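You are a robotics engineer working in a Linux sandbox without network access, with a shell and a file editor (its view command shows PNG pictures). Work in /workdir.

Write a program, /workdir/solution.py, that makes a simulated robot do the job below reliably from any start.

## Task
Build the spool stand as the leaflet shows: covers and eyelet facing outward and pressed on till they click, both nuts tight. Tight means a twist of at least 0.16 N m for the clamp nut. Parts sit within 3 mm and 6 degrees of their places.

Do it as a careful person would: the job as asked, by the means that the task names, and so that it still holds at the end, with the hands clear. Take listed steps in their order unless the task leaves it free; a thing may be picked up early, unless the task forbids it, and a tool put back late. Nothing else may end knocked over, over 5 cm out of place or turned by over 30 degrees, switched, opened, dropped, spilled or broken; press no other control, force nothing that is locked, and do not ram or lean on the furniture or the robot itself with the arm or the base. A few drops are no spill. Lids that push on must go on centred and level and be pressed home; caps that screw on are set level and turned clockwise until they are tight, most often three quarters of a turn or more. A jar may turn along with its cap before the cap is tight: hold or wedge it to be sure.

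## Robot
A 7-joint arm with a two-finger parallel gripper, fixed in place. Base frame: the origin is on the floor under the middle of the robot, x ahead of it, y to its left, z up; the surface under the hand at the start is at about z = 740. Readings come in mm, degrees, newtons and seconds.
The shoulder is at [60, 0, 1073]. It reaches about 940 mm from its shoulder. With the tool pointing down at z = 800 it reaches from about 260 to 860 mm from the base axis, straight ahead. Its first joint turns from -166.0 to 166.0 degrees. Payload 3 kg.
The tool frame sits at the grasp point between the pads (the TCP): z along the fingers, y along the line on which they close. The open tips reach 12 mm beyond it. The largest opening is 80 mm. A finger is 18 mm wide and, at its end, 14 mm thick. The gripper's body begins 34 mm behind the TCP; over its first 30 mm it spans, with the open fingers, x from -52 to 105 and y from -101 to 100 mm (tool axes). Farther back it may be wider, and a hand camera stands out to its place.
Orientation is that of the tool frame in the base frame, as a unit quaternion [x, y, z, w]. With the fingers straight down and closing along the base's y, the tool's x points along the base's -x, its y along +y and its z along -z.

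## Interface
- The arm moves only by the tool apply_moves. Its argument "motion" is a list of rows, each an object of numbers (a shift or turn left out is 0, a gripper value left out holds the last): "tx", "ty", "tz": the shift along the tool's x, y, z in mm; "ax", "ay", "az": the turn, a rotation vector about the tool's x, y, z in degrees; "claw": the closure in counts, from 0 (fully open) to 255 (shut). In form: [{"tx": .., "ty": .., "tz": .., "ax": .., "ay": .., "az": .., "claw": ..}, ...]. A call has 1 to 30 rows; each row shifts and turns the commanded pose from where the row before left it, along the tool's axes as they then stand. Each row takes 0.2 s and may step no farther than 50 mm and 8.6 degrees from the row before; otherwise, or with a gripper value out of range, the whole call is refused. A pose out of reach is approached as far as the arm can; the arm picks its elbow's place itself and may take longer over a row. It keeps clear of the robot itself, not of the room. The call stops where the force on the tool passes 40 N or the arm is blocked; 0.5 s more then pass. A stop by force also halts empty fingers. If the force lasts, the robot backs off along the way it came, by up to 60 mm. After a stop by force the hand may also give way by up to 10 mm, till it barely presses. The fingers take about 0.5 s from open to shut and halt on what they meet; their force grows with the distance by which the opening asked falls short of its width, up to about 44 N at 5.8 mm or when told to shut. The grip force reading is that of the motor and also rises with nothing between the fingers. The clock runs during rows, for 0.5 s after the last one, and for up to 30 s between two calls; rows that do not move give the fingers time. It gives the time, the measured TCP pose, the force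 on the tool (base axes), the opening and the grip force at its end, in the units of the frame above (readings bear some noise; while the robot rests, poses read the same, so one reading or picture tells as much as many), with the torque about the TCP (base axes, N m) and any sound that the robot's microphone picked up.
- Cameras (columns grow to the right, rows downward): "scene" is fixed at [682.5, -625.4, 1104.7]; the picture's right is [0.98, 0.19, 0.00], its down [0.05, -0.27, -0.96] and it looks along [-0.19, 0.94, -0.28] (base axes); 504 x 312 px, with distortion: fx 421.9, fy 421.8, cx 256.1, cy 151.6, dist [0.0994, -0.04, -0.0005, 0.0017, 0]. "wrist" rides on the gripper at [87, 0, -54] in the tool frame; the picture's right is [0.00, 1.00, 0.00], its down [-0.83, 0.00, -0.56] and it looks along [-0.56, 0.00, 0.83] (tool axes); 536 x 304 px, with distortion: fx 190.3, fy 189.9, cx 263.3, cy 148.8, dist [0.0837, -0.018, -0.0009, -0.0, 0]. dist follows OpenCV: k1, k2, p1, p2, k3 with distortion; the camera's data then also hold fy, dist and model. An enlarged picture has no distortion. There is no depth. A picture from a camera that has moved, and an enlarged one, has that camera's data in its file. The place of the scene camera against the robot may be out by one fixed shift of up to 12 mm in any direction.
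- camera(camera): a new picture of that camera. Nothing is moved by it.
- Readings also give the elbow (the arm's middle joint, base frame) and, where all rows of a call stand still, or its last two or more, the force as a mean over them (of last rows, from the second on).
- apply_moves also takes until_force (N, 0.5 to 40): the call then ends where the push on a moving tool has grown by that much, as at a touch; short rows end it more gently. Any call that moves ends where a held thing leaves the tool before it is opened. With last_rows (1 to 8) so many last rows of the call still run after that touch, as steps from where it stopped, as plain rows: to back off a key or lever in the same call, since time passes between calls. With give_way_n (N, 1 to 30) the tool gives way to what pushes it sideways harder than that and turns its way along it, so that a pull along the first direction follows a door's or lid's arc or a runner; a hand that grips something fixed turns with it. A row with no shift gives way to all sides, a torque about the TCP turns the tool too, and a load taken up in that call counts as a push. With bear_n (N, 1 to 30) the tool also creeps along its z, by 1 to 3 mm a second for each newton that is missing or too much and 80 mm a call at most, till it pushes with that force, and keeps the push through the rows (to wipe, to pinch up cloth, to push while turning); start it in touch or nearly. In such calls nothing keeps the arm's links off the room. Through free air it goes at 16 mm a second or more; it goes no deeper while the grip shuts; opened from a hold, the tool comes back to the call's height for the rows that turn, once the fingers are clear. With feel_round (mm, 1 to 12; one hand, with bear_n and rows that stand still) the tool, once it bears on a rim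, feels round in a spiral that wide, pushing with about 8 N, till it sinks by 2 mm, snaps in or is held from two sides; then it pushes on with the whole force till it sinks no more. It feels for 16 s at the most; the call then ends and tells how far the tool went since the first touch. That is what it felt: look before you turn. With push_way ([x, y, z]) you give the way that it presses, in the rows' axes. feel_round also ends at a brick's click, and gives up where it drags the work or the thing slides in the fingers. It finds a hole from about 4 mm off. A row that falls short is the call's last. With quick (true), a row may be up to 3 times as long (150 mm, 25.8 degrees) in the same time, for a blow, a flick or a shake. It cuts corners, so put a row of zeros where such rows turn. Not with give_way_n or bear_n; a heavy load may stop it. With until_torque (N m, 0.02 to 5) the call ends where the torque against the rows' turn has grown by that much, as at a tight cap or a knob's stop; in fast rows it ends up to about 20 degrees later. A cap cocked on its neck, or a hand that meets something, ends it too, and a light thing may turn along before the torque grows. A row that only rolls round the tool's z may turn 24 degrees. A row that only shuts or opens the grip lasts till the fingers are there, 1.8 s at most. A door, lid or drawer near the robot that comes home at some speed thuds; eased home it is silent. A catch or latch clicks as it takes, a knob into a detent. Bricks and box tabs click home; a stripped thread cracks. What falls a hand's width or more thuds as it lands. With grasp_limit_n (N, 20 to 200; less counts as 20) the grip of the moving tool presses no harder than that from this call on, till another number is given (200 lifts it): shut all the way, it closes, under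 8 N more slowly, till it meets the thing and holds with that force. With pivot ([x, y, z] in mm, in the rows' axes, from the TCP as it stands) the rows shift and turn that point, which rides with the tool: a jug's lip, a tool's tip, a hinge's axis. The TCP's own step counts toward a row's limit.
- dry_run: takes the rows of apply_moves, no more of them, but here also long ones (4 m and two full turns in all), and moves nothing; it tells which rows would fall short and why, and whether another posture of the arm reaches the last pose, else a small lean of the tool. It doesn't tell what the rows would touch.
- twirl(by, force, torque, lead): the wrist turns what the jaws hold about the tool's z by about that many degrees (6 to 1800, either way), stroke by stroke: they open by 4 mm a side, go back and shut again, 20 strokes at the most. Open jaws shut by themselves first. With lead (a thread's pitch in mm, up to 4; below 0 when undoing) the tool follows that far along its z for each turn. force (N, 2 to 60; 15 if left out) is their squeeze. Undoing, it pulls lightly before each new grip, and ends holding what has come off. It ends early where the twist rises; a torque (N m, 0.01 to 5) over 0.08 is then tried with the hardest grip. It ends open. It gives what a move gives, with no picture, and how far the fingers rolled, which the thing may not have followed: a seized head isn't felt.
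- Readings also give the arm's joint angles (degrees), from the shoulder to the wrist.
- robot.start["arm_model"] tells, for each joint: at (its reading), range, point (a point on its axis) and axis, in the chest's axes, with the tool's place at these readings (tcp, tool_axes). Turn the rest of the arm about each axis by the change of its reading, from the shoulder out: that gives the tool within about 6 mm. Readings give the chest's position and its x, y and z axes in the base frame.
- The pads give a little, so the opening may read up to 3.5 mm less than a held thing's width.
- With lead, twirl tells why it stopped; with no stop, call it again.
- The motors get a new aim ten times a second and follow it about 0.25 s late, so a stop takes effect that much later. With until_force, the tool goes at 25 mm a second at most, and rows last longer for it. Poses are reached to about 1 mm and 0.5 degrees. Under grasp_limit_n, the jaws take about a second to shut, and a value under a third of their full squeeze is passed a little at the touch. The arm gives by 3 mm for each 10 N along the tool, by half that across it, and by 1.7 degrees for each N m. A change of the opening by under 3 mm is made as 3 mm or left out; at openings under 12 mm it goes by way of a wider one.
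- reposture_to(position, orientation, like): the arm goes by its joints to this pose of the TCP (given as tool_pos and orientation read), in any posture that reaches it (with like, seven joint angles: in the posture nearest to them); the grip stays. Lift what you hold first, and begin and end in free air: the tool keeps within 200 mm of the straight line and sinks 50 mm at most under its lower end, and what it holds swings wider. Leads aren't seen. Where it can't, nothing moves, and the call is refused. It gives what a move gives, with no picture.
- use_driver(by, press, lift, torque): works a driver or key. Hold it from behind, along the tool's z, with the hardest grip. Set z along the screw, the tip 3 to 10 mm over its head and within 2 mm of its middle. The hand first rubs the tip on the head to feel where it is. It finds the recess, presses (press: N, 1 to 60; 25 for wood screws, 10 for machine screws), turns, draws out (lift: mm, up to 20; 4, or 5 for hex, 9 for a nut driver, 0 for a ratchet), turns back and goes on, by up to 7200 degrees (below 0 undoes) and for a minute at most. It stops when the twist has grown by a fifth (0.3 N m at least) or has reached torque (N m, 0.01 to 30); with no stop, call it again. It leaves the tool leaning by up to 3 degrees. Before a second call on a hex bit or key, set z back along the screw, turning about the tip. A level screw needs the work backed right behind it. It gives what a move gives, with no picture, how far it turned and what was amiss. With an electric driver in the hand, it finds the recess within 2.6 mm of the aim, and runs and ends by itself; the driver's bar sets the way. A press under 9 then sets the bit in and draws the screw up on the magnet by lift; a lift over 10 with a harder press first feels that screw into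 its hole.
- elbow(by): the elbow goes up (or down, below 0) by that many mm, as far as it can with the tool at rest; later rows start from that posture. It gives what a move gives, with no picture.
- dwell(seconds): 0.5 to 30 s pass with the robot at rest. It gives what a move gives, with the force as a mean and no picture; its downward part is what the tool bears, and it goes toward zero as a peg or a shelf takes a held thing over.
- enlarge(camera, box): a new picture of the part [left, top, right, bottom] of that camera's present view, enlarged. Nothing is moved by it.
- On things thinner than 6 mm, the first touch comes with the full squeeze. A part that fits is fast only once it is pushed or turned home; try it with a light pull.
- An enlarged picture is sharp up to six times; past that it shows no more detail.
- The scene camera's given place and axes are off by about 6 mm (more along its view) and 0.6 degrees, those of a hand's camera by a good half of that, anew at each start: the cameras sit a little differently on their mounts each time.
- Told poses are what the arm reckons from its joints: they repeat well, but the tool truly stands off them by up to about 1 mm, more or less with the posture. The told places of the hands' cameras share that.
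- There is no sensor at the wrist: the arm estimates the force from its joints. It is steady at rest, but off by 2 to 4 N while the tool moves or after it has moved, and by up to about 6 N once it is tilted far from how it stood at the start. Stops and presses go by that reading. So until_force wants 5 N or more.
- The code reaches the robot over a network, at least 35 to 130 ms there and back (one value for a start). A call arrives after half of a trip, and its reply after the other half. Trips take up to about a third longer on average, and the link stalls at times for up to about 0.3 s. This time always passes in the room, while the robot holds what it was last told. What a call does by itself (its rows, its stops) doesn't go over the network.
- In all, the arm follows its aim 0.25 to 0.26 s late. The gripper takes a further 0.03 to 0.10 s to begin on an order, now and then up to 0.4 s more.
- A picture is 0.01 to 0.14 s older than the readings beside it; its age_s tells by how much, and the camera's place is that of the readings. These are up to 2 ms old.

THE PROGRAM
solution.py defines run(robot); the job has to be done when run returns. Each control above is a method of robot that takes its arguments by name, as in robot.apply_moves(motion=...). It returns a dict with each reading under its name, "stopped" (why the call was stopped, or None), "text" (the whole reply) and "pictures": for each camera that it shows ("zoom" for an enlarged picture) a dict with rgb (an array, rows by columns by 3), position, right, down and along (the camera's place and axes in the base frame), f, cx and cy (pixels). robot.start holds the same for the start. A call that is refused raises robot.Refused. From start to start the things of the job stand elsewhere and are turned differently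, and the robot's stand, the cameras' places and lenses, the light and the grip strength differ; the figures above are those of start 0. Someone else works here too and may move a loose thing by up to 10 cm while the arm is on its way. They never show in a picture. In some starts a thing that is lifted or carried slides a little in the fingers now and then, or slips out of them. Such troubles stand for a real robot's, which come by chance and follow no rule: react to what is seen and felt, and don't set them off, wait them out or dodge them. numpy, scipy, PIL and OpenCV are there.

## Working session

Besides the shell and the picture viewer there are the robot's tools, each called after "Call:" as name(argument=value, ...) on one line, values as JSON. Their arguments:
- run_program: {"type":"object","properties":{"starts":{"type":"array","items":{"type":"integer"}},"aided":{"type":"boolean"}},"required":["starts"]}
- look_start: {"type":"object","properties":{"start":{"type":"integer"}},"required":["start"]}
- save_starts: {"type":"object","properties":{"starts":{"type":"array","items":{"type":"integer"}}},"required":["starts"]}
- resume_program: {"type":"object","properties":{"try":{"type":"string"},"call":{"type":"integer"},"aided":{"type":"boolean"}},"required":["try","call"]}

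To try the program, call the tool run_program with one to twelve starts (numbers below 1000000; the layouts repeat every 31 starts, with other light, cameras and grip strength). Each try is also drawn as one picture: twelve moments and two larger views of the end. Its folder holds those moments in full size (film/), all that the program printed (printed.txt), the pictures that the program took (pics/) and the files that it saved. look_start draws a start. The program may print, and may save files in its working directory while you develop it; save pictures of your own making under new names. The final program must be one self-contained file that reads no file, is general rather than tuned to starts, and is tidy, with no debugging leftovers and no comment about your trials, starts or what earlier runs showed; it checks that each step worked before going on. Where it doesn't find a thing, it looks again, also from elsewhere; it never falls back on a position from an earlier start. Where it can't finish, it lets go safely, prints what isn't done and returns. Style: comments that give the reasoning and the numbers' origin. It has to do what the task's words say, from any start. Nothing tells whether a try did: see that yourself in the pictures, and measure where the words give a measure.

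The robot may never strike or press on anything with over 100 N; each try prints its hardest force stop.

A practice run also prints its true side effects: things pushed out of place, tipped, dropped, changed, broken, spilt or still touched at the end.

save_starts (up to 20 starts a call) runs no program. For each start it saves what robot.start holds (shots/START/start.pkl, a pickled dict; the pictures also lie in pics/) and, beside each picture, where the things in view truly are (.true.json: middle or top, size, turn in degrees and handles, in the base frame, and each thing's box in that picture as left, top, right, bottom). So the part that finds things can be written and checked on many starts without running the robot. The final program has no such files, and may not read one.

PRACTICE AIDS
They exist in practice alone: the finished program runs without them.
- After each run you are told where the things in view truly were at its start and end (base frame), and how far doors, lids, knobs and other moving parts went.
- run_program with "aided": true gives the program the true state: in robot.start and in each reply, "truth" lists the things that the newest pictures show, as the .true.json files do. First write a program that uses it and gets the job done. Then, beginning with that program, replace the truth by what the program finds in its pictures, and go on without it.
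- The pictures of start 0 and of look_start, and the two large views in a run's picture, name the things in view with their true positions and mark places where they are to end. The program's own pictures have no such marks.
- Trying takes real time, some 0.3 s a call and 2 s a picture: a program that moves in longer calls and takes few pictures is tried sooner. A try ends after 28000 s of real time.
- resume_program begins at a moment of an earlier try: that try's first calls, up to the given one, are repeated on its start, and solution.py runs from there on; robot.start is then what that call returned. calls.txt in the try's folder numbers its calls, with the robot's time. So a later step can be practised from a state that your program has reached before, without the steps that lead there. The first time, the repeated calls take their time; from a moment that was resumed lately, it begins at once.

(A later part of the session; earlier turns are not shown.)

```bash
cd /workdir; cat dev/d_arm.py dev/z_dev.py dev/build.py dev/ed.py dev/cfg.py; ls runs/061_start334 | head -20; ls runs/061_start334/pics | wc -l; df -h /workdir | tail -1
```

```text
from b_shapes import *  # build:drop


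# ---------------------------------------------------------------- the arm

DOWN = np.diag([-1.0, 1, -1])


class Setback(Exception):
    """A move didn't go as planned; the step looks again and begins anew."""


def upright(yaw):
    """The tool pointing down, its camera looking out toward the heading yaw."""
    return turn(Z, yaw) @ DOWN


def lean_and_yaw(R):
    """Splits an orientation into a lean from the vertical (rotation vector) and a yaw."""
    axis = np.cross(-Z, R[:, 2])
    lean = axis * angle_between(-Z, R[:, 2]) / max(np.linalg.norm(axis), 1e-9)
    return lean, heading(-(turn(lean, -1) @ R)[:, 0])


def signed_angle(a, b, about):
    return np.degrees(np.arctan2((np.cross(a, b) * about).sum(-1), (a * b).sum(-1)))


class Reach:
    """How the arm stands, elbow up, at many tool poses at once; sizes from its told model."""

    def __init__(self, start):
        model = start["arm_model"]
        chest = pose(np.array(start["chest axes"]).T, start["chest position"])
        points, hinges = apply(chest, model["point"]), unit(model["axis"]) @ chest[:3, :3].T
        tool = chest @ pose(np.array(model["tool_axes"]).T, model["tcp"])
        self.shoulder, elbow, wrist = points[1], points[3], points[5]
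        self.upper, self.fore = (np.linalg.norm(elbow - p) for p in (self.shoulder, wrist))
        self.crank = np.radians(angle_between(wrist - elbow, hinges[4]))
        self.length = (tool[:3, 3] - wrist) @ tool[:3, 2]
        self.offset = np.linalg.norm(np.cross(tool[:3, 3] - wrist, tool[:3, 2]))
        # The last joint's angle is counted from the middle of its range.
        self.roll_middle, self.roll_limit = np.mean(model["range"][6]), np.ptp(model["range"][6]) / 2
        self.roll_zero = (model["at"][6] - self.roll_middle
                          - signed_angle(hinges[5], tool[:3, 1], tool[:3, 2]))

    def posture(self, poses):
        """The length that the arm has to spare, and the angles of the wrist's three joints."""
        z, y = poses[:, :3, 2], poses[:, :3, 1]
        hub = poses[:, :3, 3] - self.length * z - self.shoulder
        forearm = unit(hub * (1, 1, 0))
        for _ in range(6):
            hinge = unit(np.cross(forearm, z) + 1e-9)
            wrist = hub - self.offset * np.cross(z, hinge)
            far, out = np.linalg.norm(wrist, axis=1), unit(wrist * (1, 1, 0))
            corner = (far ** 2 + self.fore ** 2 - self.upper ** 2) / (2 * far * self.fore)
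            slope = np.arcsin(wrist[:, 2] / far) - np.arccos(np.clip(corner, -1, 1)) - self.crank
            forearm = unit(forearm + 2 * (out * np.cos(slope)[:, None] + np.outer(np.sin(slope), Z)))
        return (self.upper + self.fore - far, signed_angle(np.cross(Z, out), hinge, forearm),
                signed_angle(forearm, z, hinge), wrap(self.roll_zero + signed_angle(hinge, y, z)))

    def strain(self, poses):
        """0 for easy poses, 1 at a limit: arm straight or folded, wrist straight or wound up."""
        spare, twist, bend, roll = self.posture(np.reshape(poses, (-1, 4, 4)))
        return np.max([1 - (spare - 4) / 60, 1 - (spare - 4) / 15, (spare - 330) / 70,
                       (abs(twist) - 50) / 50, 1 - (bend - 14) / 20,
                       1 - (self.roll_limit - 12 - abs(roll)) / 25, 0 * spare], axis=0)


class Arm:
    """Moves the tool and keeps its newest readings."""

    def __init__(self, robot):
        self.robot = robot
        self.reach = Reach(robot.start)
        self.clicks = 0
        self.read(robot.start)

    def read(self, reply):
        self.reply = reply
        self.pose = pose(Rotation.from_quat(reply["orientation"]).as_matrix(), reply["tool_pos"])
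        self.force = np.array(reply["ft_force"])
        self.torque = np.array(reply["wrist_torque"])  # build:dev
        self.joints = np.array(reply["joint angles"])
        self.opening = reply["opening"]
        self.clicks += any(word in str(reply.get("heard")) for word in ("snap", "click"))
        NOTE(reply)  # build:dev
        return not reply["stopped"]

    @property
    def place(self):
        return self.pose[:3, 3]

    def send(self, rows, **options):
        for i in range(0, len(rows), 30):
            if not self.read(self.robot.apply_moves(motion=rows[i:i + 30], **options)):
                return False
        return True

    def follow(self, poses, step=45.0, opening=None, still=0, **options):
        """Goes through the poses in straight legs; False where the move was stopped.

        The rows are steps from the measured pose, so they also make up for its last error.
        """
        rows, here = [], self.pose
        for goal in poses:
            shift = goal[:3, 3] - here[:3, 3]
            spin = rotation_vector(here[:3, :3].T @ goal[:3, :3])
            n = max(1, int(np.ceil(max(np.linalg.norm(shift) / step, np.linalg.norm(spin) / 8.3))))
            for k in range(n):
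                local = (here[:3, :3] @ turn(spin, k / n)).T @ shift
                rows.append(dict(zip(("tx", "ty", "tz", "ax", "ay", "az"),
                                     map(float, np.r_[local, spin] / n))))
            here = goal
        if opening is not None:
            rows[0]["claw"] = self.counts(opening)
        return self.send(rows + [{"tz": 0}] * still, **options)

    def nudge(self, by, **options):
        """Shifts the commanded pose, whatever the tool lags behind it."""
        return self.follow([shifted(self.pose, by)], **options)

    def settle(self, goal, within=0.3):
        """Works off the up to 1 mm by which the joints' friction leaves the tool short.

        Full corrections only swing it from side to side, so each is a part of the error.
        False where a move was stopped.
        """
        for share in (0.8, 0.6, 0.6, 0.5, 0.5, 0.5):
            shift = goal[:3, 3] - self.place
            spin = rotation_vector(goal[:3, :3] @ self.pose[:3, :3].T)
            if np.linalg.norm(shift) < within and np.linalg.norm(spin) < within:
                break
            if not self.follow([pose(turn(spin, share) @ self.pose[:3, :3], self.place + share * shift)]):
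                return False
        return True

    @staticmethod
    def counts(opening):
        return int(np.clip(round(255 * (1 - opening / 80)), 0, 255))

    def jaws(self, opening, **options):
        self.send([{"claw": self.counts(opening)}], **options)
        return self.opening

    def sweep(self, start, goal, bow=0):
        """Poses from start to goal that turn the wrist the way round that its last joint allows.

        bow: how far the way curves in toward the robot.
        """
        (lean0, yaw0), (lean1, yaw1) = (lean_and_yaw(T[:3, :3]) for T in (start, goal))
        rolls = self.reach.posture(np.array([start, goal]))[3]
        now = self.joints[6] - self.reach.roll_middle
        rolls[0] = now + wrap(rolls[0] - now)
        a, b = (T[:3, 3] - self.reach.shoulder for T in (start, goal))
        needed = wrap(heading(b) - heading(a)) - (rolls[1] - rolls[0])
        spin = needed + wrap(yaw1 - yaw0 - needed)
        n = int(np.ceil(max((np.linalg.norm(b - a) + 3 * bow) / 40, 0.5,
                            np.hypot(spin, np.linalg.norm(lean1 - lean0)) / 7.9)))
        return [pose(turn(lean0 + (lean1 - lean0) * t, 1) @ upright(yaw0 + spin * t),
                     start[:3, 3] + (b - a) * t - level(a + b) * bow * np.sin(np.pi * t) ** 0.5)
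                for t in np.arange(1, n + 1) / (n + 1e-9)]
def NOTE(r): pass  # build:drop
import pickle, time, base64, zlib
import numpy as np
np.set_printoptions(suppress=True, linewidth=200)
_LOG = []
_T = [0, time.time(), 0]
def LOG(*a):
    s = ' '.join(str(x) for x in a).replace('array', '').replace('np.float64', '')
    s = ' '.join(s.split()).replace('([', '[').replace('])', ']').replace('[ ', '[').replace(' ]', ']').replace(' ,', ',').replace('-0.,', '0,').replace('-0. ', '0 ').replace('-0.]', '0]').replace('.,', ',').replace('. ', ' ').replace('.]', ']').replace(',', '')
    try:
        with open('log.txt', 'a') as f: f.write(f'{_T[0]:.0f} #{_T[2]} {s}\n')
    except OSError: pass
def NOTE(r):
    _T[0] = r['t']
    with open('joints.txt', 'a') as f: f.write(f"{_T[2]} {r['tool_pos']} {r['joint angles']} {r['elbow']}\n")
    extra = {k: v for k, v in r.items() if k not in ('stopped', 'text', 't', 'tool_pos', 'orientation', 'ft_force', 'wrist_torque', 'opening', 'grasp_force', 'joint angles', 'elbow', 'chest position', 'chest axes', 'arm_model', 'pictures', 'truth', 'mean force', "joints allow a turn about the tool's z of")}
    extra = {k: v for k, v in extra.items() if not k.startswith('stopped') and 'its own' not in k and 'so far' not in k}
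    st = r['stopped']
    if st and 'by as much as was asked' in st: st = None
    if st or extra: LOG('   !', st, extra or '', r['ft_force'])
class Counting:
    def __init__(s, robot): s.r = robot; s.start = robot.start; s.Refused = robot.Refused
    def __getattr__(s, n):
        f = getattr(s.r, n)
        def call(**k):
            _T[2] += 1
            if time.time() - _T[1] > globals().get('CAP', 9000): raise Enough
            r = f(**k)
            if n == 'enlarge' and r.get('truth'):
                L = [(t['name'].split()[-1], *(int(x) for x in t['centre']), int(t['yaw']), t['tilt']) for t in r['truth'] if 'yaw' in t and 'tilt' in t and 'centre' in t]
                with open('truth.txt', 'a') as o: o.write(f'{_T[2]} {L}\n')
            return r
        return call

def SHOW(tag, view, things, screens=()):
    import cv2
    im = (255 * (view.rgb / 255.) ** .6).astype(np.uint8)
    im = cv2.resize(im, None, fx=1.5, fy=1.5, interpolation=cv2.INTER_CUBIC)
    for k, (S, T) in enumerate(things):
        for p in view.visible_edges(S, T, screens)[1]:
            cv2.circle(im, tuple(np.round((p + .5) * 1.5 - .5).astype(int)), 1, [(255, 0, 0), (0, 255, 255), (255, 255, 0)][k % 3], -1)
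    cv2.imwrite(f'ov{_T[2]:04d}_{tag}.jpg', im[..., ::-1])
def KEEP(tag, view, **k):
    pic = dict(rgb=view.rgb, f=view.f, cx=view.centre[0], cy=view.centre[1], position=view.told[:3, 3], right=view.told[:3, 0], down=view.told[:3, 1], along=view.told[:3, 2])
    import cv2
    pic['rgb'] = cv2.imencode('.png', view.rgb)[1]
    with open('keep.pkl', 'ab') as f: pickle.dump(dict(tag=tag, call=_T[2], pic=pic, mount=np.linalg.inv(view.told) @ view.pose, **k), f)

def TRACE(*a):
    try:
        with open('trace.txt', 'a') as f: f.write(f'{_T[0]:.0f} #{_T[2]} ' + ' '.join(str(x) for x in a) + '\n')
    except OSError: pass
class Enough(Exception): pass
_START = [None]
def MARK(c, seat):
    k = c.seats.index(seat)
    if not c.held and not c.way_out:
        c.arm.send([{'tz': 0}])
        idx = {id(p): i for i, p in enumerate(c.parts)}
        S = dict(start=_START[0], mount=c.mount, grey=c.grey, boards=c.boards, base=c.base, leaflet=c.leaflet, parts=[(p.kind.name, p.pose, p.seat) for p in c.parts],
                 seats=[(idx.get(id(s.part)), s.done) for s in c.seats], last_seen={k.name: v for k, v in c.last_seen.items()}, fixed=c.fixed.z.astype(np.float16), rests=c.rests.z.astype(np.float16), camera=c.camera, lens=c.lens, frame=c.frame, call=_T[2])
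        open(f'state_{_T[2]}.bin', 'wb').write(zlib.compress(pickle.dumps(S)))
    LOG('STEP', k, seat.kind.name, round(time.time() - _T[1]))
    if k >= LAST: raise Enough
import sys,re
final='--final' in sys.argv
files=[a for a in sys.argv[1:] if not a.startswith('--')]
core=['a_geom.py','b_shapes.py','c_view.py','d_arm.py','e_find.py','f_kinds.py','g_plan.py','h_cell.py','i_hand.py','j_job.py']
out=[]
for f in ([] if final else ['z_dev.py'])+core+files:
    s=open('/workdir/dev/'+f).read()
    s=''.join(l for l in s.splitlines(True) if '# build:drop' not in l and not (final and '# build:dev' in l))
    out.append(s.strip('\n')+'\n')
open('/workdir/solution.py','w').write('\n\n'.join(out))
compile(open('/workdir/solution.py').read(),'s','exec')
def sub(f,a,b):
    f='/workdir/dev/'+f
    s=open(f).read(); assert s.count(a)==1,(f,s.count(a),a); open(f,'w').write(s.replace(a,b))
LAST=8
STATE='eJzs3QecpXV5NuClSbEFK8YCmmhQijQRFJhVjJuAoGLDgjDvuwOLAgu7C4KKgAqIThRw0GCJWKIJliSfBSuLLVFBFBUENFGxRDGKLWpsfPNMYdrzLjsz58z/lOu+fiGwO7s7e96zPEm8c8+Zm1905NbLxnL6yI7DW6xdN7hm3Uj87ZZr160+8cShlSOHDm++bujUdSOHP2eTZcvWPWqH3XbdbZt1q1cfd+SJq9c+aodn77Xb7rvusfMOu+/9yF33HP1vuz1i7133PmKb1WuOHTph3eC6Y1efMPoxoz9k9LviL7tN/OWIbY5ed+TRq9fUQ5PfPfU9L1hz7Np1R65bveakk5PvXX3i0AnHnnDMo3bYZ7ddd9/mmDWDa0+c/IniM3ve6mNPWLfD4AnHHDcUn90ee8UP3GWPfXbdZ+cd9hj7NPbad9dHxmez+847PGLf+Osej9h1jyO2GTquWv2C0R+xy+57xe9nlz13i+/bfc99x37VetXQ2nU7jP6Oj534Le0y9hntMv5Buz1yz/gpxj9o8NSxX/nZM3+/O896FW77hslvPeKIkeFN1o2sWDaR4a0mX+SRI0Z2XLH8tLvvGVmxfOWPLh7NG1YsP/+lR0eGhu847dUe++DJn2PFwM8m/ua2b5n8m6HhrSafwMwfknzknaY/kdv96C0nntDIiuVPvcPYZzh8x2mPadrv8E7TH9b473KfiZ/uiv2uinxxxfLJX2B59aGxn2zFwM8vnngBDhme+Jh9x16aPYeGtxh7imM/1RU7Hz3+8VcccJ+Jj7/owxOf4l1mPs6xjz9z8hda/5HJn//8z4z9/EPD055sfGx8+AZe2Q0/gaH89Zv8uKGh4a0H1xx/5PGrVw4dN/YHcdPBdeOvzSP/eOLbv77N/qOvzTU/PvsBHz5sxcCto/84+m2jr80Hx79r4Bf3eOF3VrzvHqOvzfnxDSeNvjY7/u+nXvOch46+NmtGX+ihyc//ipVnTryuE38z9nldcfgVE9868TdDzR+7fLvJJzN0ux97xfLJbz36qGnf+rwdJr71iCsmf/NbnBjvicnPcvmhG3yVb+e7r3jKv0+8BQ795cQfnpMOHf8zM/4OmXjQV+z/g/GPW77282PfMv6Tr5t83xy198R3HzP+ptyo7z7tHhNvzpXfnfi1n/rtyd/k5oOnHnvbO2kD74X47vU3bnnk6q9s/8sVAz/Zb+9t99r85pm/x/Xf3OXbd77vSaesWP/5e52706Z3OmjFwP9s/bWLtnvYxePf/Y0rL3zUQ//jhaPfes1l9z78pvusWH/B6M9x0PA9x7574IffPKJ+xdBFKwa+fsRV9c8fs8OK9d9+3kv+7xsPumbiR+/9wrue/7qPj/7oX488fu1Z168Y+PO9b/rx/Q7cZfxHT/zDioGHTfzN+ql38R3WHnfsyvE/L+eNZ2h4s3X1iSOzXp2Jl/6K3SbeLsNbj/17b/qftfVz/qytn/5pzHndbvt8bvezPH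l4qxOPrdedvGb0Fzt9ZHiLsX/Rjf2p2+q2fzkM3+uEk48/8bRdj6xXrxna9fiTj1t37OCaNYOnjQzf6cg1Q/XqE9auW3NyvW7ktaM/fuwjR4a3PGHl+Ie8duTgZWePHLhJNXLuyGEjOx68ycGbnT2y6gnDW6xcd9qJQ/FDNj16n5HzXjH+vZsNb7LfyKGHHnrQraMZ+8vBy9aNVOcduN0X49X6wNrlY5/2t1cuH3vNnn7B8pHR7x79g33sMavWjaw6eNWh8autetL0X+vw0R+9y4H3+/FNe//5wPjv+mcDk/889qM3X7n6BSds4Adfu/WqBx136s2TP2j9NRc8508H/u474z94i8HjVo/+m775R09+9OQveVl1xg37n3bz+rEfvcnRozfimPE/csOb1qeO/tOJ68beF6P/dNroP1UXT3zf0fFPx3x8/Ps2XxkPae6vucX4r7njD294z++ec/wHBx79rSf+3etPuHD9hVee8TfrTz9k/cTb5MzJ98v472D8X7TDd1gzuPLYwdG/2WLwmKEj146sGHj7b66+YfSP1PBma46p5v5qh+y2ySHbbXrwZueOrHra8KYn7z79Ib44e4iPPfPkLZeJiIiIiIiIiIiIiIiIiIiIiIiIiIiIiIiIiIiIiIiIiIiIiIiIiIiIiIiIiIiIiIiIiIiIiIiIiIiIiIiIiIiIiIiIiIiIiIiIiIiIiIiIiIiIiIiIiIiIiIiIiIiIiIiIiIiIiIiIiIiIiIiIiIiIiIiIiIiIiIiIiIiIiIiIiIiIiIiIiIiIiIiIiIiIiIiIiIiIiIiIiIiIiIiIiIiIiIiIiIiIiIiIiIiIiIiIiIiIiIiIiIiIiIiIiIiIiIiIiIiIiIiIiIiIiIiIiIiIiIiIiIiIiIiIiIiIiIiIiIiIiIiIiIiIiIiIiIiIiIiIiIiIiIiIiIiIiIiIiIiIiIiIiIiIiIiIiIiIiIiIiIiIiIiIiIiIiIiIiIiIiIiIiIiIiIiIiIiIiIiIiIiIiIiIiIiIiIiIiIiIiIiIiIiIiIiIiIiIiIiIiIiIiIiIiIiIiIiIiIiIiIiIiIiIiIiIiIiIiIiIiIiIiIiIiIiIiIiIiIiIiIiIiIiIiIiIiIiIiIiIiIiIiIiIiIiIiIiIiIiIiIiIiIiIiIiIiIiIiIiIiIiIiIiIiIiIiIiIiIiIiIiIiIiIiIiIiIiIiIiIiIiIiIiIiIiIiIiIiIiIiIiIiIiIiIiIiIiIiIiIiIiIiIiIiIiIiIiIiIiIiIiIiIiIiIiIiIiIiIiIiIiIiIiIiIiIiIiIiIiIiIiIiIiIiIiIiIiIiIiIiIiIiIiIiIiIiIiIiIiIiIiIiIiIiIiIiIiIiIiIiIiIiIiIiIiIiIiIiIiIiIiIiIiIiIiIiIiIiIiIiIiIi< truncated 7875 characters >d40e3FSr/SkzenDRan9ldX71uupN1duqf6reV32g+mh1RfUf1RdddICusvj/Wy+tsPBXf3oPLl933XNaq/3wWT24aLVfVL2xemv1ruq91furj1Trq89WV1Zfqa530QG6Rmu6WLTCwl752V/lPFt3jR7c1LprPaMHN95qv6R6Z/We6v9VH64urz5TfaH6cvX16j+r77roAF2hdf+/UrTC/F/12euuv2tYdz1wxrrr9B7cZKv93dW/VZdVn6g+XX2++lJ1bfXN6qbqh9VPq1+56QAd7vb+f59d9E43d901enDZumv04Kavu07vwU222j9UfTx6cNXV1deqG6tvV/9d/aT6ZfV/1a0uOkAHu/1r7qJ3umzddZuGddenzFl3nezBTbXaPznWg/tqdUP1rer71f9Uv6h+W/2p2rzepi79OwUgt3HX3D3vZFel667Rg8vWXaMHN3vddbIHN9lq//fqqrEe3H9V36turn5W/ab6Y7VZvXV91/qeLjpAB9rYa+6id67owWXrrtGDy9Zdowc3d911vAc31Wq/ZqIH96Pqlup/qz9Um9Zb1Xep71H/eb2Diw7QYeZzzV30zjTeg8vXXbdvWHddla67jvfgJlvt103rwf2uWlZvWd+5vnt9n3r7+sH1TvXubjpAh5jvLXfRO9FUDy5bd40eXLbuGj24bN01enCTrfZvVN+Z1oPbor5Tfbd6u/oB9V/WD6t3q/eu93PRATrAwq65i95ppnpw+brrwxvWXU9tWHf95LRW+w9m9OC2re9d37/+i/qh9cPrR9SPrh9Tr3DRAQpb+DV30TvJzK9ynq27Rg8uW3eNHly27ho9uMlW+4+rn8/owd2vflC9Y71rvVf9qHp5/fj6CfVhLjpAQYu75i56p5j9Vc6zddfoweXrrq9oWHe9Zlqr/dczenAPrP+q3qXes963Hqj/uj64fnL9jPqIunbT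AYpY/DV30TvB7HXX6MFl667Rg8vWXaMHl627Rg9ustX++2qTGT24nes96n3qA+rH1QfVT6qfXj+nrupV9QkuOsCSa801d9FLm7vuGj24bN01enDZumv04LJ11+jBTbXa7zCjB7d7/ch6//rA+m/rJ9ZPq59dD9bH1MfXa+sXuugAS6p119xFLylfd71jw7rrUxvWXd/csO76g2mt9jvO6sHtVz+2/pv60Pqp9bPqo+qj6+PqNfWp9Uvqs110gCXT2mvuopfzxXTdNXpw2bpr9OCyddfowWXrrtGDm2y1/1l9rxk9uGi1H1I/pX5mfWQ9VD+/Pql+QX16/bL6lfX5LjrAkmj9NXfRy4geXL7uet+GddeVDeuu721Yd/31tFb7fWf04MZb7YfXz61X1s+rT6xPqV9cv7R+Rf2a+qL6jfVb3XSANmvPNXfRl95kDy5bd40eXLbuGj24bN01enDZumv04KbWXR8yowc32Wo/tl5dn1y/qD6rPrf+u/q19RvqS+p31u9x0QHaqH3X3D1fWlM9uGzdNXpw2bpr9ODydddPNKy73mHWuutUD26q1b6ufmF9Zn1OPVxfWP99/Zb6H+t31/9WX+aiA7RJO6+5i76UZvbgsnXX6MFl667Rg8vWXaMHl627Rg9u5rrrVA9ustV+Wn1GfXb9qvqC+vX1m+u315fW/1p/qP54/SkXHaAN2n3NXfSlM/OrnGfrrtGDy9ZdoweXrbtGDy5bd40e3Ox118ke3FSr/eVjPbjX1W+q31b/U/0v9Qfrj9WfrP+j/mL9VTcdoIWW4pa76Evli7O+ynm+7rq8Yd31vIZ11680rLveN1l3nezBTbbaz7utB/eu+r31++uP1lfU/15fVX+lvr6+0UUHaJGlu+YuevvNXneNHly27ho9uGzdNXpw2bpr9OCyddfowWXrrtGDm2y1v7oeua0H9//qD9fr68/WV9bX1F8fveY31je46AAtsLTX3EVvr2zddcuGddcnNay7Xtyw7npTw7rrTg3rruumtdovntaD+0T9mfoL9Zfr68au+fVjfy39ugF0u6W/5i56+3w+XXeNHly27ho9uGzdNXpw2bpr9OCyddfowWXrrtGDm2y1/0P9juk9uPpL9bVjd/zrrjlAC5S55i56u1ydrrtGDy5bd40eXLbuGj24bN01enD5uuujG9ZdXz6t1f7PM3pwXxu749e55gAtUO6au+jtED24fN01enDZumv04LJ11+jBZeuu0YPL1l2jB5etu0YPbrLV/r76A7N6cDe65gAtUPaau+itNtmDy9ZdoweXrbtGDy5bd40eXLbuGj24bN01enDZumv04KZa7R+Z1YNzzQEWr/Qtd9Fba6oHl6+77tyw7npyw7rr5Q3rrls2rLs+qWHd9eJprfbLZ/TgbnDPARat9B130Vtr5lc5z9ZdoweXrbtGDy5bd40eXLbuGj24bN01enDZumv04CZb7Z+uP39bD06rHWDxSt9wF721Zn+V83zddb+GddezG9Zdr25Yd713w7rrUQ3rrv88rdV+9UQPTqsdYPFK32/3vNWunvNVzrN11+jBZeuu0YPL1l2jB5etu0YPLlt3jR5ctu4aPbipddf4v7Jf65oDLFrp6+2it9rsddfowWXrrtGDy9ZdoweXrbtGDy5bd40eXL7uemLDuutHtNoBWqr03XbRWy9bd92qYd31yQ3rrtGDy9ZdoweXrbtGDy5bd40eXLbuGj246euurjnAYpS+2S56630hXXeNHly27ho9uGzdNXpw2bpr9OCyddfowWXrrtGDy9Zdowdn3RWgNUrfaxe99aIHl6+7btew7jrYsO56acO66y8b1l33a1h3Pbth3fVq664ALVH6Vrvo7TDeg8vWXaMHl627Rg8uW3eNHly27ho9uGzdNXpw2bpr9OCyddfxHpx1V4DFKX2nXfR2mOzB5euuOzasu57UsO760YZ1180a1l2f0LDuepF1V4A2KX2jXfR2mN6Dy9ZdoweXrbtGDy5bd40eXLbuGj24bN01enDZumv04Ky7ArRe6fvsorfDzK9ynq27Rg8uW3eNHly27ho9uGzdNXpw2bpr9OCyddfowVl3BWi10rfZRW+HL8z6Kuf5uuv+Deuu5zSsu36pYd01enDZumv04LJ11+jBWXcFaKXSd9lFb4fZ667Rg8vWXaMHl627Rg8uW3eNHly27ho9uGzdNXpw2bpr9OBmrrvqwQEsRumb7KK3x9x1180b1l0PaVh3fV3Duuu3GtZdd2xYdz2pYd31o9ZdAVqm9D120dsjW3eNHly27ho9uGzdNXpw2bpr9OCyddfowWXrrtGDy9Zdowen1Q7QCqVvsYveHlem667Rg8vWXaMHl6+7vrNh3fWWhnXXfRrWXc9qWHf9gnVX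gBYofYfd8/YY78Fl667Rg8vWXaMHl627Rg8uW3eNHly27ho9uGzdNXpw2bqrHhzAYpW+wS56u0z24LJ11+jBZeuu0YPL1l2jB5etu0YPLlt3jR5ctu4aPbhs3dVXOQdYnNL310Vvn8keXL7u+tCGddc1DeuuH2tYd928Yd01enDZumv04Ky7ArRW6dvrorfP9B5ctu4aPbhs3TV6cNm6a/TgsnXX6MFl667Rg8vWXaMHZ90VoJVK310XvX1mfpXzfN1134Z115c2rLte2bDueo+GddcjGtZd32ndFaCFSt9cF719rpzzVc6zddfowWXrrtGDy9ZdoweXrbtGDy5bd40eXLbuGj04664ArVH63rro7TN73TV6cNm6a/TgsnXX6MFl667Rg8vXXf+yYd31+IZ11w/NarXrwQEsTOlb66K3T7buGj24bN01enDZumv04LJ11+jBZeuu0YPL1l2jB5etu0YPzrorwGKVvrMuejtl667Rg8vWXaMHl627Rg8uW3eNHly27ho9uGzdNXpw2bpr9OAmW+3+k3OAhSl9Y130drqqYd31ng3rrs9tWHd9V8O6688a1l33bVh3fWnDumv04LTaARau9H110dtpvAeXrbtGDy5bd40eXLbuGj24bN01enDZumv04LJ11+jBZeuu03twpV81gO5T+ra66O002YPL110f3LDuekLDuutlDeuuyxrWXf+2Yd31QuuuAC1W+q666O00vQeXrbtGDy5bd40eXLbuGj24bN01enDZumv04LJ11+jBWXcFaJXSF9U9b7fpPbhs3TV6cNm6a/TgsnXX6MFl667Rg8vXXZ/ZsO76NuuuAC1S+p6WV/oJtNvMr3Ker7s+qmHdNXpw2bpr9OCyddfowWXrrtGDy9Zdowdn3RVg8Urf0s5Q+im001Vzvsp5tu4aPbhs3TV6cNm6a/TgsnXX6MFl667Rg8vWXaMHN3vdVQ8OYL5K39HOUfpJtMvcdddNGtZdD2pYd31tw7rrNxvWXR/csO56QsO662WzWu16cADzVfqGdpbST6MdsnXX6MFl667Rg8vWXaMHl627Rg8uW3eNHly27ho9uGzdNXpw1l0BFq70/ew8pZ9I6+Xrrts2rLs+q2Hd9e0N667/07Du+oiGddeXNKy7/od1V4AFK307O1Ppp9Ja0YPL1l2jB5etu0YPLlt3jR5ctu4aPbhs3TV6cNm6a/TgsnXX6MFZdwVYiNJ3s3OVfjKtM96Dy9ZdoweXrbtGDy5bd40eXLbuGj24bN01enDZumv04PJ1V1/lHGAhSt/Mzlb66bTGZA8uX3d9SMO66+qGddcPN6y7Rg8uW3eNHly27ho9OOuuAK1R+l52vtJPaPGm9+CyddfowWXrrtGDy9ZdoweXrbtGDy5bd40eXLbuGj04664ArVD6VnaH0k9pcWZ+lfN83XXvhnXXMxrWXT/XsO66bcO667Ma1l3fbt0VoAVK38nuUfpJLcbsr3KerbtGDy5bd40eXLbuGj24bN01enDZumv04LJ11+jBWXcFWIzSF7LblH5eC/XFOV/lPFt3jR5cvu76moZ11+sb1l0f2LDu+ryGddf3W3cFWITS17EblX5mCzF33TV6cNm6a/TgsnXX6MFl667Rg8vWXaMHl627Rg8uW3eNHpx1V4CFKX0Zu1PppzZ/2bpr9OCyddfowWXrrtGDy9ZdoweXrbtGDy5bd40eXLbuGj04664AC1H6Lnav0k9ufj7fsO56t4Z112c3rLu+o2Hd9ScN667Rg8vWXaMHl627Rg/OuivAfJW+id2t9NObj+jBZeuu0YPL1l2jB5etu0YPLlt3jR5ctu4aPbhs3TV6cNm6a/TgrLsCzE/pe9j9Sj/BjTXeg8vXXR/UsO76/IZ11w80rLv+sWHd9fEN666vaVh31YMDmJ/St7A3lH6KG2OqB5etu0YPLlt3jR5ctu4aPbhs3TV6cNm6a/TgsnXX6MFZdwVYrNJ3sHeUfpK3Z3oPLlt3jR5ctu4aPbhs3TV6cPm6650b1l2f3rDu+pYNrLu65wAbo/QN7C2ln+aGzP4q59m6a/TgsnXX6MFl667Rg8vWXaMHl627Rg8uW3eNHpx1V4CFK33/ek/pJ9rk83O+ynm27ho9uGzdNXpw2bpr9OCyddfowWXrrtGDy9Zdowc3e91VDw5gY5W+fb2p9FPNzV53/VPDuuuKhnXX8xvWXW9oWHd9UMO66/Mb1l2jBzd93fVa1xxgI5W+e72r9JOda+66a/TgsnXX6MFl667Rg8vWXaMHl627Rg8uW3eNHly27ho9OK12gPkrffN6W+mnO1O+7nqXhnXXZzSsu17SsO76o4Z11z0a1l1f1LDu+hnrrgDzVPra9YPSz3hK9OCyddfowWXrrtGDy9Zd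oweXrbtGDy5bd40eXLbuGj24bN01enDWXQHmo/St6w+ln/K48R5ctu4aPbhs3TV6cNm6a/TgsnXX6MHl666PbVh3fVXDuquvcg4wX6VvXT8o/YzHjffg8nXXv2hYd40eXLbuGj24bN01enDZumv04LJ11+jBZeuuvso5wPyVvnb9oPQznt6Dy9ZdoweXrbtGDy5bd40eXLbuGj24bN01enDZumv04Ky7ArRK6WvXD8o+4ek9uHzddc+GddcXN6y7frZh3fUuDeuuz2hYd73EuitAC5W+dv2g3NOd/VXOs3XX6MFl667Rg8vWXaMHl627Rg8uW3eNHly27ho9OOuuAK1T+tr1gzJPdva66+8a1l0PbFh3HW5Yd722Yd31AQ3rrsc0rLv+65x1Vz04gMUofe36wdI/1bnrrtGDy9ZdoweXrbtGDy5bd40eXLbuGj24bN01enDZumv04Ky7ArRS6WvXD5b6mc5dd40eXLbuGj24bN01enDZumv04LJ11+jBZeuu0YPL112vmNZq95+cA7RC6WvXD5byeebrrndtWHc9vGHd9a0N667Rg8vWXaMHl627Rg8uW3eNHpxWO0Brlb52/WCpnmX04LJ11+jBZeuu0YPL1l2jB5etu0YPLlt3jR5ctu4aPbhs3TV6cNZdAVqt9LXrB0vxHMd7cPm66/YN666rGtZd/61h3fV3DeuuBzasuw43rLv6KucA7VD62vWDdj/DqR5ctu4aPbhs3TV6cNm6a/TgsnXX6MFl667Rg8vWXaMHZ90VYKmUvnX9ob3PcKoHl627Rg8uX3c9tWHd9ZMN667bNKy7PqVh3fVN1l0BllDpW9cf2vf8ZvbgsnXX6MFl667Rg8vWXaMHl627Rg8uW3eNHly27ho9OOuuAEun9K3rB+16drO/ynm27ho9uGzdNXpw2bpr9OCyddfowWXrrtGDy9Zdowdn3RVgKZW+dv2gHc9t9rrr7xvWXR/XsO76dw3rrtc1rLtGDy5bd40eXLbuGj24meuuenAA7VX62vWDVj+zueuu0YPL1l2jB5etu0YPLlt3jR5ctu4aPbhs3TV6cNm6a/TgrLsCLK3S164ftPJ55euud2xYd31qw7rrmxvWXX/QsO768IZ111Mb1l0/ad0VYMmVvnb9oHVP64vpumv04LJ11+jBZeuu0YPL1l2jB5etu0YPLlt3jR5ctu4aPTjrrgBLrfS16weteVLRg8vWXaMHl627Rg8uW3eNHly+7vrrhnXXgYZ111c0rLteo9UOUEDpa9cPFv+UJntw2bpr9OCyddfowWXrrtGDy9ZdoweXrbtGDy5bd40eXLbuOvVVzku/twH6S+lr1w8W94SmenDZumv04LJ11+jBZeuu0YPL1l2jB5etu0YPLlt3jR6cdVeATlL62vW+xTyd6T24fN11t4Z119Ma1l0/1bDueseGddenNqy7Rg/OuitAJyl973rb4p7NzK9ynq27Rg8uW3eNHly27ho9uGzdNXpw2bpr9OCyddfowVl3BegspW9er1rsc5n9Vc7zddflDeuu5zWsu36lYd31vg3rrisb1l3fa90VoMOUvnu9abFPZfa6a/TgsnXX6MFl667Rg8vWXaMHl627Rg8uW3eNHly27ho9uJnrrnpwAKWVvn29Z7FPZO66a/TgsnXX6MFl667Rg8vWXaMHl6+77tSw7rquYd31E9ZdATpO6fvXWxb7NPJ11zs1rLtGDy5bd40eXLbuGj24bN01enDZumv04LJ11+jBWXcF6DSlb2DvWPyzuDpdd40eXLbuGj24bN01enDZumv04LJ11+jBZeuu0YPL1l2jB2fdFaDzlL6DvWHxzyF6cPm66/0a1l2HGtZd39ew7vqbhnXX5Q3rruc1rLvqwQF0ptK3sPst/hlM9uCyddfowWXrrtGDy9ZdoweXrbtGDy5bd40eXLbuGj24bN3VVzkH6FSl72F3W/zrP9WDy9ddd25Ydz25Yd318oZ11y0b1l2f1LDuevEG113dc4DOU/omdq/Fv/Yze3DZumv04LJ11+jBZeuu0YPL1l2jB5etu0YPLlt3jR6cdVeA7lL6Lnanxb/us7/KebbuGj24bN01enDZumv04LJ11+jBZeuu0YPL113/2borQNcpfRu7Tyte9atnfZXzfN31MQ3rrq9sWHeNHly27ho9uGzdNXpw2bpr9OBmrrte65oDdLzS97G7tOIVn73uGj24bN01enDZumv04LJ11+jBZeuu0YPL1l2jB5etu0YPTqsdoPuUvpHdojWvdrbuulXDuuuTG9Zd39Cw7vrdhnXXnRvWXU9uWHe93LorQFcqfSm7QWte6S+k667Rg8vWXaMHl627Rg8uW3eNHly27ho9uGzdNXpw2bpr9OCsuwJ0n9K3svO1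5nWOHly27ho9uHzddbBh3fXShnXXXzasu+7XsO56dsO669XWXQG6Uul72dla9SqP9+CyddfowWXrrtGDy9ZdoweXrbtGDy5bd40eXLbuGj24bN3VVzkH6Falb2bnatUrPNmDy9ZdoweXrbtGDy5bd40eXLbuGj24bN01enDZumv04Ky7AvSW0nezM7Xq1Z3qweXrrrs0rLue0rDuur5h3TV6cNm6a/TgsnXX6MFZdwXoLaVvZ+dp1Ss786ucZ+uu0YPL1l2jB5etu0YPLlt3jR5ctu4aPbhs3TV6cNZdAXpN6fvZWVr1qs7+Kuf5uuv+Deuu5zSsu36pYd11u4Z118GGdddLrbsC9KDSN7RztOoVnb3uGj24bN01enDZumv04LJ11+jBZeuu0YPL1l2jB5etu0YPbua6qx4cQC8ofUc7Q+tez9nrrtGDy9ZdoweXrbtGDy5fd/1Ww7rrjg3rric1rLt+1LorQE8qfUvLa91rma27Rg8uW3eNHly27ho9uGzdNXpw2bpr9OCyddfowWXrrtGD02oH6EWl72mvXPMr03XX6MFl667Rg8vWXaMHl627Rg8uW3eNHly27ho9uGzdNXpw1l0BelPpm9oL1zx6cPm6630a1l2rhnXXdzesu/6qYd11/4Z11+jBZeuuenAAvav0Xe3uWz7Vg8vWXaMHl627Rg8uW3eNHly27ho9uGzdNXpw2bpr9OCydVdf5Rygl5W+rt18zad6cPm660Mb1l3XNKy7fqxh3XXzhnXXQxrWXV9n3RWgD5W+sN17zaf34LJ11+jBZeuu0YPL1l2jB5etu0YPLlt3jR5ctu4aPTjrrgD9pvSN7dZrPvOrnGfrrtGDy9ZdoweXrbtGDy5fd71Hw7rrEQ3rru+07grQh0rf2W685lfO+irn+bpr9OCyddfowWXrrtGDy9ZdoweXrbtGDy5bd40enHVXgP5T+tZ22zWfve4aPbhs3TV6cNm6a/TgsnXX6MFl667Rg8vWXaMHl627Rg9uZqtdDw6gP5S+t910zbN11y0a1l0PbVh3fX3Duuu3G9ZdH9qw7rqmYd31Y9ZdAfpU6ZvbLdc8X3eNHly27ho9uGzdNXpw2bpr9OCyddfowWXrrtGDy9Zdowc32Wr3n5wD9JfSd7c7rvlVDeuu92xYd31uw7rruxrWXX/WsO66b8O660sb1l2v1GoH6Fulb2/nX/Pw9XTdNXpw2bpr9OCyddfowWXrrtGDy9ZdoweXrbtGDy5bd53egyv9vgJgqZW+v51/zUO27ho9uGzdNXpw2bpr9OCyddfowWXrrtGDy9ddL7TuCsAcpW9w51/zkK27Pqxh3XVtw7pr9OCyddfowWXrrtGDy9Zdowdn3RWA2Urf4U6/5ePmrrtGDy5bd40eXLbuGj24bN01enDZumv04LJ11+jBWXcFYK7S17jzr/m42euuj2pYd31Zw7rrVQ3rrvdsWHd9bsO667usuwKQKn2Ru+Gah3vO+Srn2bpr9OCyddfowWXrrtGDy9ZdoweXrbtGD866KwCZ0le5G655mP1VzvN119c2rLt+s2Hd9cEN664nNKy7Xjar1a4HB8C40ne5O655mP1VzrN11+jBZeuu0YPL1l2jB5etu0YPLlt3jR6cdVcAMqVvc3dc83HTe3DZumv04LJ11+jBZeuu0YPL1l2jB5etu0YPzrorALnS97lbrnmY6sHl667/1LDuGj24bN01enDZumv04LJ11+jBWXcFIFf6RnfLNQ9TPbhs3TV6cNm6a/TgsnXX6MFl667Rg8vWXfXgANiQ0ne6W655mOzB5euuH25Yd92kYd31oIZ119dadwVgAUrf6m655mGyB5etu0YPLlt3jR5ctu4aPbhs3TV6cNZdAZi/0ve6W675uOjB5euun2tYd922Yd31WQ3rrm+37grAgpS+2d1zzUP04LJ11+jBZeuu0YPL1l2jB5etu0YPzrorAAtR+m53zzUPr0nXXaMHl627Rg8uW3eNHly27ho9OOuuACxM6dvdLbd8XL7u+p8N664PaVh3jR5ctu4aPbjprXY9OAA2XukL3j3XfNzcddfowWXrrtGDy9ZdoweXrbtGD866KwALVfqKd9M1D3PXXX/SsO66d8O66xkN666fs+4KwCKUvuTddM3D7HXX6MFl667Rg8vWXaMHl627Rg/OuisAC+eaz8/sddc/Nqy7Pr5h3fU1DeuuenAALIZrPu9XbM5XOc/WXaMHl627Rg/OuisAreeaz9/Mr3KerbtGDy5bd40eXPO6q3sOwMK55vM3vQeXr7s+u2HdNXpw1l0BaAfXfP6m9+CyddfowWXrrtGDs+4KQHu45vM31YPL112f37Du+oFZ667XuuYAtIxrvhCTPbhs3TV6cNm6a/TgtNoB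aBfXfCHGe3D5uuuLGtZdP2PdFYA2cssXYrwHl627Rg8uW3eNHpx1VwDaxzVfiOjBZeuu0YPL1l314ABoN9d8IVY0rLue37Du6qucA9BurvnCZOuu0YOz7gpAGa75wmTrrpdYdwWgGNd8Yeauu0YPzrorAGW45gs1d931X+esu+rBAbBUXPOFe9Wcr3I+vdWuBwfAUnLNF272VzmfarX7T84BWGqu+cLN/CrnWu0AlOSaL9zMr3Ju3RWAklzzhfNVzgHoHG75olh3BaBDuOaLYd0VgE7hmi+GHhwAncI1XwzXHIBO4ZoDQC9wzQGgF7jmAND9XHMA6AWuOQD0AtccAHqBaw4AvcA1B4Be4JoDAAAAAAAAAAAAAAAAAAAAAAAAAAAAAAAAAAAAAAAAAAAAAAAAAAAAAAAAAAAAAAAAAAAAAAAAAAAAAAAAAAAAAAAAAAAAAAAAAAAAAAAAAAAAAAAAAAAAAAAAAAAAAAAAAAAAAAAAAAAAAAAAAAAAAAAAAAAAAAAAAAAAAAAAAAAAAAAAAAAAAAAAAAAAAAAAAAAAAAAAAAAAAAAAAAAAAAAAAAAAAAAAAAAAAAAAAAAAAAAAAAAAAAAAAAAAAAAAAAAAAAAAAAAAAAAAAAAAAAAAAAAAAAAAAAAAAAAAAAAAAAAAAAAAAAAAAAAAAAAAAAAAAAAAAAAAAAAAAAAAAAAAAAAAAAAAAAAAAAAAAAAAAAAAAAAAAAAAAAAAAAAAAAAAAAAAAAAAAAAAAAAAAAAAAAAAAAAAAAAAAAAAAAAAAAAAAAAAAAAAAAAAAAAAAAAAAAAAAAAAAAAAAADQny7aadl4RtaNVMNbrBlau27tyKqDVx168LKzR1Y96dyRw0Z2PHiTQ3666SE/3Oyckec9d5Nly8577FHfvdey0p84AAAAAAAAAAAAAAAAAAAAAAAAAAAAAAAAAAAAAAAAAAAAAAAAAAAAAAAAAAAAAAAAAAAAAAAAAAAAAAAAAAAAAAAAAAAAAAAAAAAAAAAAAAAAAAAAAAAAAAAAAAAAAAAAAAAAAAAAAAAAAAAAAAAAAAAAAAAAAAAAAAAAAAAAAAAAAAAAAAAAAAAAAAAAAAAAAAAAAAAAAAAAAAAAAAAAAAAAAAAAAAAAAAAAAAAAAAAAAAAAAAAAAAAAAAAAAAAAAAAAAAAAAAAAAAAAAAAAAAAAAAAAAAAAAAAAAAAAAAAAAAAAAAAAAAAAAAAAAAAAAAAAAAAAAAAAAAAAAAAAAAAAAAAAAAAAAAAAAAAAAAAAAAAAAAAAAAAAAAAAAAAAAAAAAAAAAAAAAAAAAAAAAAAAAAAAAAAAAAAAAAAAAAAAAAAAAAAAAAAAAAAAAAAAAAAAAAAAAAAAAAAAAAAAAAAAAAAAAAAAAAAAAAAAAAAAAAAAAAAAAAAAAAAAAAAAAAAAAAAAAAAAAAAAAAAAAAAAAAAAAAAAAAAAAAAAAAAAAAAAAAAAAAAAAAAAAAAAAAAAAAAAAAAAAAAAAAAAAAAAAAAAAAAAAAAAAAAAAAAAAAAAAAAAAAAAAAAAAAAAAAAAAAAAAAAAAAAAAAAAAAAAAAAAAEC3unlM6c8CAFi4m29T+jMBABbm5hlKfzYAwPzdPEfpzwgAmJ+519xFB4Buk99zFx0AuuUiNt3ybvn8AaCduuMibviad/7nDwDt1ap72M7LevvX3EUHoL+14hq297Zu3DV30QHoZ4u/he29rRt/zV10APpRqy5hOy/r/K65iw5A/2nnNW/NZZ3/NXfPAeg3rbmB7bqsC7nl7jkA/ac19689l3Wh19w9B4CF6Kx7XvrVAIBu5ZoDQPdr9W11zQGghNbd1oXectccABbPNQcAgmsOAN3ONQeAbueWA0D3c8UBoLtt+G675ADQDW7/fwt3ywGgk/m/qQNAt3PNAWAptPPKarwBQPu1+8665gDQfu28tf4/0gBgKbT30t7ePXfRAfj/7ds/i1xVGMDhSdhYbyPYpdRKEG1SyA4Iig6GoNhotQkxU6wimwgugixoDEKw8SaafAy/wKQV1EZr/zQW22hlocU6M1EIcefuzOw955735LlPt+zMe07123PvXbqQrrTHt1zPAaAL6Uq7XM31HABOTs8BIL40pV225WoOAF1I0drla67nANCNPmuu5wDQDT0HgBqoOQDUoY+a6zkAlEjPASA+NQeA+PQcAGqg5wBQAz0HgBroOQDUQM0BoAZaDgA10HMAqIGWA0AN9BwA6qDmABCfmgNADdQcAAAAAAAAAAAAAAAAAAAAAAAAAAAAAAAAAAAAAAAAAAAAAAAAAAAAAAAAAAAAAAAAAAAAAAAAAAAAAAAAAAAAAAAAAAAAAAAAAAAAAAAAAAAAAAAAAAAAAAAAAAAAAAAAAAAAAAAAAAAA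AAAAAAAAAAAAAAAAAAAAAAAAAAAAAAAAAAAAAAAAAAAAAAAAAAAAAAAAAAAAAAAAAAAAAAAA4NF08K++1wEArOvgAX2vBQBYx8FD+l4PALCah1uu6AAQzdE113MAiGNRzfUcAKJYXHM9B4AY1BwAolNzAIitreVqDgAx6DkARKfmABCdmgNAdGoOANGpOQBEp+UAEF3KmvurAABySHen3UkfAPJor/lJGuzePQDkcFzLu++5ogNAt/qouZ4DQJfSPTVv//6+9w0A9Uhdcz0HgNRSt7xtRt97B4A65Ki5ngNASunvtLdN6nv3AFCDXC1fNKvv/QNAfPnO5kdP7Hv/ABBf/po/OLXv3QNADfqpOQDQHTUHgOi0HACiczYHgNi0HADiU3MAiC3t2dzfBACQQ7qaO+cDQB6pau7OPQDkkutsrucAkEbK5+berQOAPNK/BafnAJBO+8m8i+qm/G4AIEfN9RwA0krf8vYpfe8fAGqQo+aenwNASnlqvnhS3/sHgPjy1fzoaX3vHwDiy/PkfPHEvvcPAPHlrzkA0KX2lus5AJTv+JrrOQCUTc0BIDo1B4DoVBwAootb8xirBIAcote8/JUCQHrxa176WgEgh+g1L3+9AJBDrDpGvJ8AADnEKWPU5/0AkEOMKra9jV/62gGAmfaaKzoAlO/4mis6AJRtuZorOgCUavmWKzoAlGnVmis6AJRmnZrrOQCUZL2a6zkAlGPdmus5AJRi/ZrrOQCUQc0BIDo1B4Do1BwAolNzAIhOzQEgtpO0XM0BoAxqDgDR6TgAxNbeax0HgPI5fQNAdGoOANGpOQBE5003AIjOm+sAEJv/RQOA6PxvOQBEt1zN9RwAyrVszfUcAEq1fM31HABKpeYAEJ3TOQBEt0rN9RwAyrNay9UcAMqzas31HADKo+cAEJ+eA0Ad1BwA4tNzAKiBngNADfQcAGqg5gBQAzUHgBqoOQDUQMsBoAZ6DgA1UHMAiE/LAaAOag4AAAAAAAAAAAAAAAAAAAAAAAAAAAAAAAAAAAAAAAAAAAAAAAAAAAAAAAAAAAAAAAAAAAAAAAAAAAAAAAAAAAAAAAAAAAAAAAAAAAAAAAAAAAAAAAAAAAAAAAAAAAAAAAAAAAAAAAAAAAAAAAAAAAAAAAAAAAAAAAAAAAAAAAAAAAAAAAAAAAAAAAAAAAAAAAAAAAAAAAAAAAAAAAAAAAAAAAAAAAAAAAAAAAAAAAAAAAAAAAAAAAAAAAAAAAAAAAAAAAAAAAAAAAAAAAAAAAAAAAAAAAAAAAAAAAAAAAAAAAAAAAAAAAAAAAAAAAAAAAAAAAAAAAAAAAAAAAAAAAAAAAAAAAAAAAAAAAAAAAAAAAAAAAAAAAAAAAAAAAAAAAAAAAAAAAAAAAAAAAAAAAAAAAAAAAAAAAAAAAAAAAAAAAAAAAAAAAAAAAAAAAAAAAAAAAAAAAAAAAAAAAAAAAAAAAAAAAAAAAAAAAAAAAAAAAAAAAAAAAAAAAAAAAAAAAAAAAAAAAAAAAAAAAAAAAAAAAAAAAAAAAAAAAAAAAAAAAAAAAAAAAAAAAAAAAAAAAAAAAAAAAAAAAAAAAAAAAAAAAAAAAAAAAAAAAAAAAAAAAAAAAAAAAAAAAAAAMCj5NYzpwbzq7nWXLz52KXtdy7vbjfj0fj8aHC9GV+40bzWPDU6NdoYbXzajL/47IX9wc7h+Su3Nycfnnnx7J8fHEzeOvf9R2/+9evkqzvTa++N4c8vP/H34eHvW4Mfn//pywtnJ4NfXv96cHtza/Dcs9Prh8lg+OQn29Ofn/v4t73Z5z5/fP49W/NV7L9yb9B6/bE1X+jGzuV3rzYvDa98M5t69//rPX19vtrN776dXtfeG96d/d6di8PZp8d7N5qbZ97ene71iJ3+98n5uHv7w/tzrw7vz720vbPTvLp7+v2n/wGAvVZb'
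calls.txt
film
film.png
pics
printed.txt
solution.py
2482
/dev/vda        252G   16G   66G  19% /
```

```bash
cd /workdir; printf 'def run(robot):\n    print("clock check")\n' > solution.py; for s in 334 358 335 341 354; do echo "== $s"; cat runs/061_start$s/printed.txt | cut -c1-170 | head -30; wc -l < runs/061_start$s/calls.txt; done
```

```text
== 334
Setback at 396 s, with the rail next: stopped in row 2: the held thing left the tool; the commanded pose is now the measured one
Setback at 856 s, with the bearing next: the bearing didn't go in
Setback at 904 s, with the bearing next: the rail isn't in its place
Setback at 909 s, with the rail next: the rail isn't in its seat
Setback at 1298 s, with the bearing next: the bearing didn't go in
Setback at 1513 s, with the bearing next: no way to take the bearing
Setback at 1616 s, with the bearing next: no way to take the bearing
Setback at 1691 s, with the bearing next: the fingers missed the bearing
Setback at 1809 s, with the bearing next: no way to take the bearing
Setback at 1911 s, with the bearing next: the fingers missed the bearing
Setback at 2008 s, with the bearing next: the bearing didn't go in
Setback at 2087 s, with the bearing next: the bearing didn't go in
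Giving up: the bearing didn't go in
Not built in: bearing, bearing, cover, cover, bar, nut, nut, guide, eyelet
2194
== 358
Setback at 648 s, with the bearing next: the rail isn't in its place
Setback at 652 s, with the bearing next: the rail isn't in its place
Setback at 656 s, with the bearing next: the rail isn't in its place
Setback at 661 s, with the rail next: the rail isn't in its seat
Setback at 701 s, with the rail next: the rail has slid in the fingers
Setback at 740 s, with the rail next: stopped in row 4: the held thing left the tool; the commanded pose is now the measured one
Setback at 943 s, with the bearing next: the fingers missed the bearing
Setback at 958 s, with the bearing next: the fingers missed the bearing
Setback at 1031 s, with the bearing next: no way to take the bearing
Setback at 1263 s, with the bearing next: the bearing didn't go in
Setback at 1342 s, with the bearing next: the bearing didn't go in
Setback at 1491 s, with the bearing next: the fingers missed the bearing
Setback at 1606 s, with the bearing next: the bearing has slid in the fingers
Setback at 1729 s, with the bearing next: the bearing didn't go in
Setback at 1805 s, with the bearing next: the bearing didn't go in
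Setback at 2120 s, with the bearing next: the bearing didn't go in
Giving up: the bearing didn't go in
Not built in: bearing, bearing, bearing, bearing, cover, cover, bar, nut, nut, guide, eyelet
2269
== 335
Setback at 526 s, with the bearing next: the bearing isn't in its seat
Setback at 850 s, with the bearing next: the bearing has slid in the fingers
Setback at 979 s, with the bearing next: the bearing didn't go in
Setback at 984 s, with the bearing next: the bearing has slid in the fingers
Setback at 1021 s, with the bearing next: the bearing has slid in the fingers
Setback at 1105 s, with the bearing next: the rail isn't in its place
Setback at 1157 s, with the rail next: the rail isn't in its seat
The spool stand is built.
1915
== 341
Setback at 189 s, with the rail next: stopped in row 1: the force on the tool changed by as much as was asked; the commanded pose now lies on the row's line, as far along
Setback at 840 s, with the rail next: no good hold on the rail
Setback at 1311 s, with the rail next: no good hold on the rail
Setback at 1782 s, with the rail next: no good hold on the rail
Setback at 2263 s, with the rail next: no good hold on the rail
Setback at 2750 s, with the rail next: no good hold on the rail
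Setback at 3236 s, with the rail next: no good hold on the rail
Setback at 3724 s, with the rail next: no good hold on the rail
Setback at 4209 s, with the rail next: no good hold on the rail
Setback at 4689 s, with the rail next: no good hold on the rail
Setback at 5159 s, with the rail next: no good hold on the rail
Giving up: no good hold on the rail
Not built in: rail, bearing, bearing, bearing, bearing, cover, cover, bar, nut, nut, guide, eyelet
3076
== 354
Setback at 1136 s, with the cover next: the cover has fallen off
Setback at 1156 s, with the cover next: no way to take the cover
Setback at 1194 s, with the cover next: no way to take the cover
Setback at 1228 s, with the cover next: no way to take the cover
Setback at 1267 s, with the cover next: no way to take the cover
Setback at 1301 s, with the cover next: no way to take the cover
Setback at 1364 s, with the cover next: no way to take the cover
Setback at 1413 s, with the cover next: no way to take the cover
Setback at 1470 s, with the cover next: no way to take the cover
Setback at 1534 s, with the cover next: no way to take the cover
Giving up: no way to take the cover
Not built in: cover, bar, nut, nut, guide, eyelet
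1008
```

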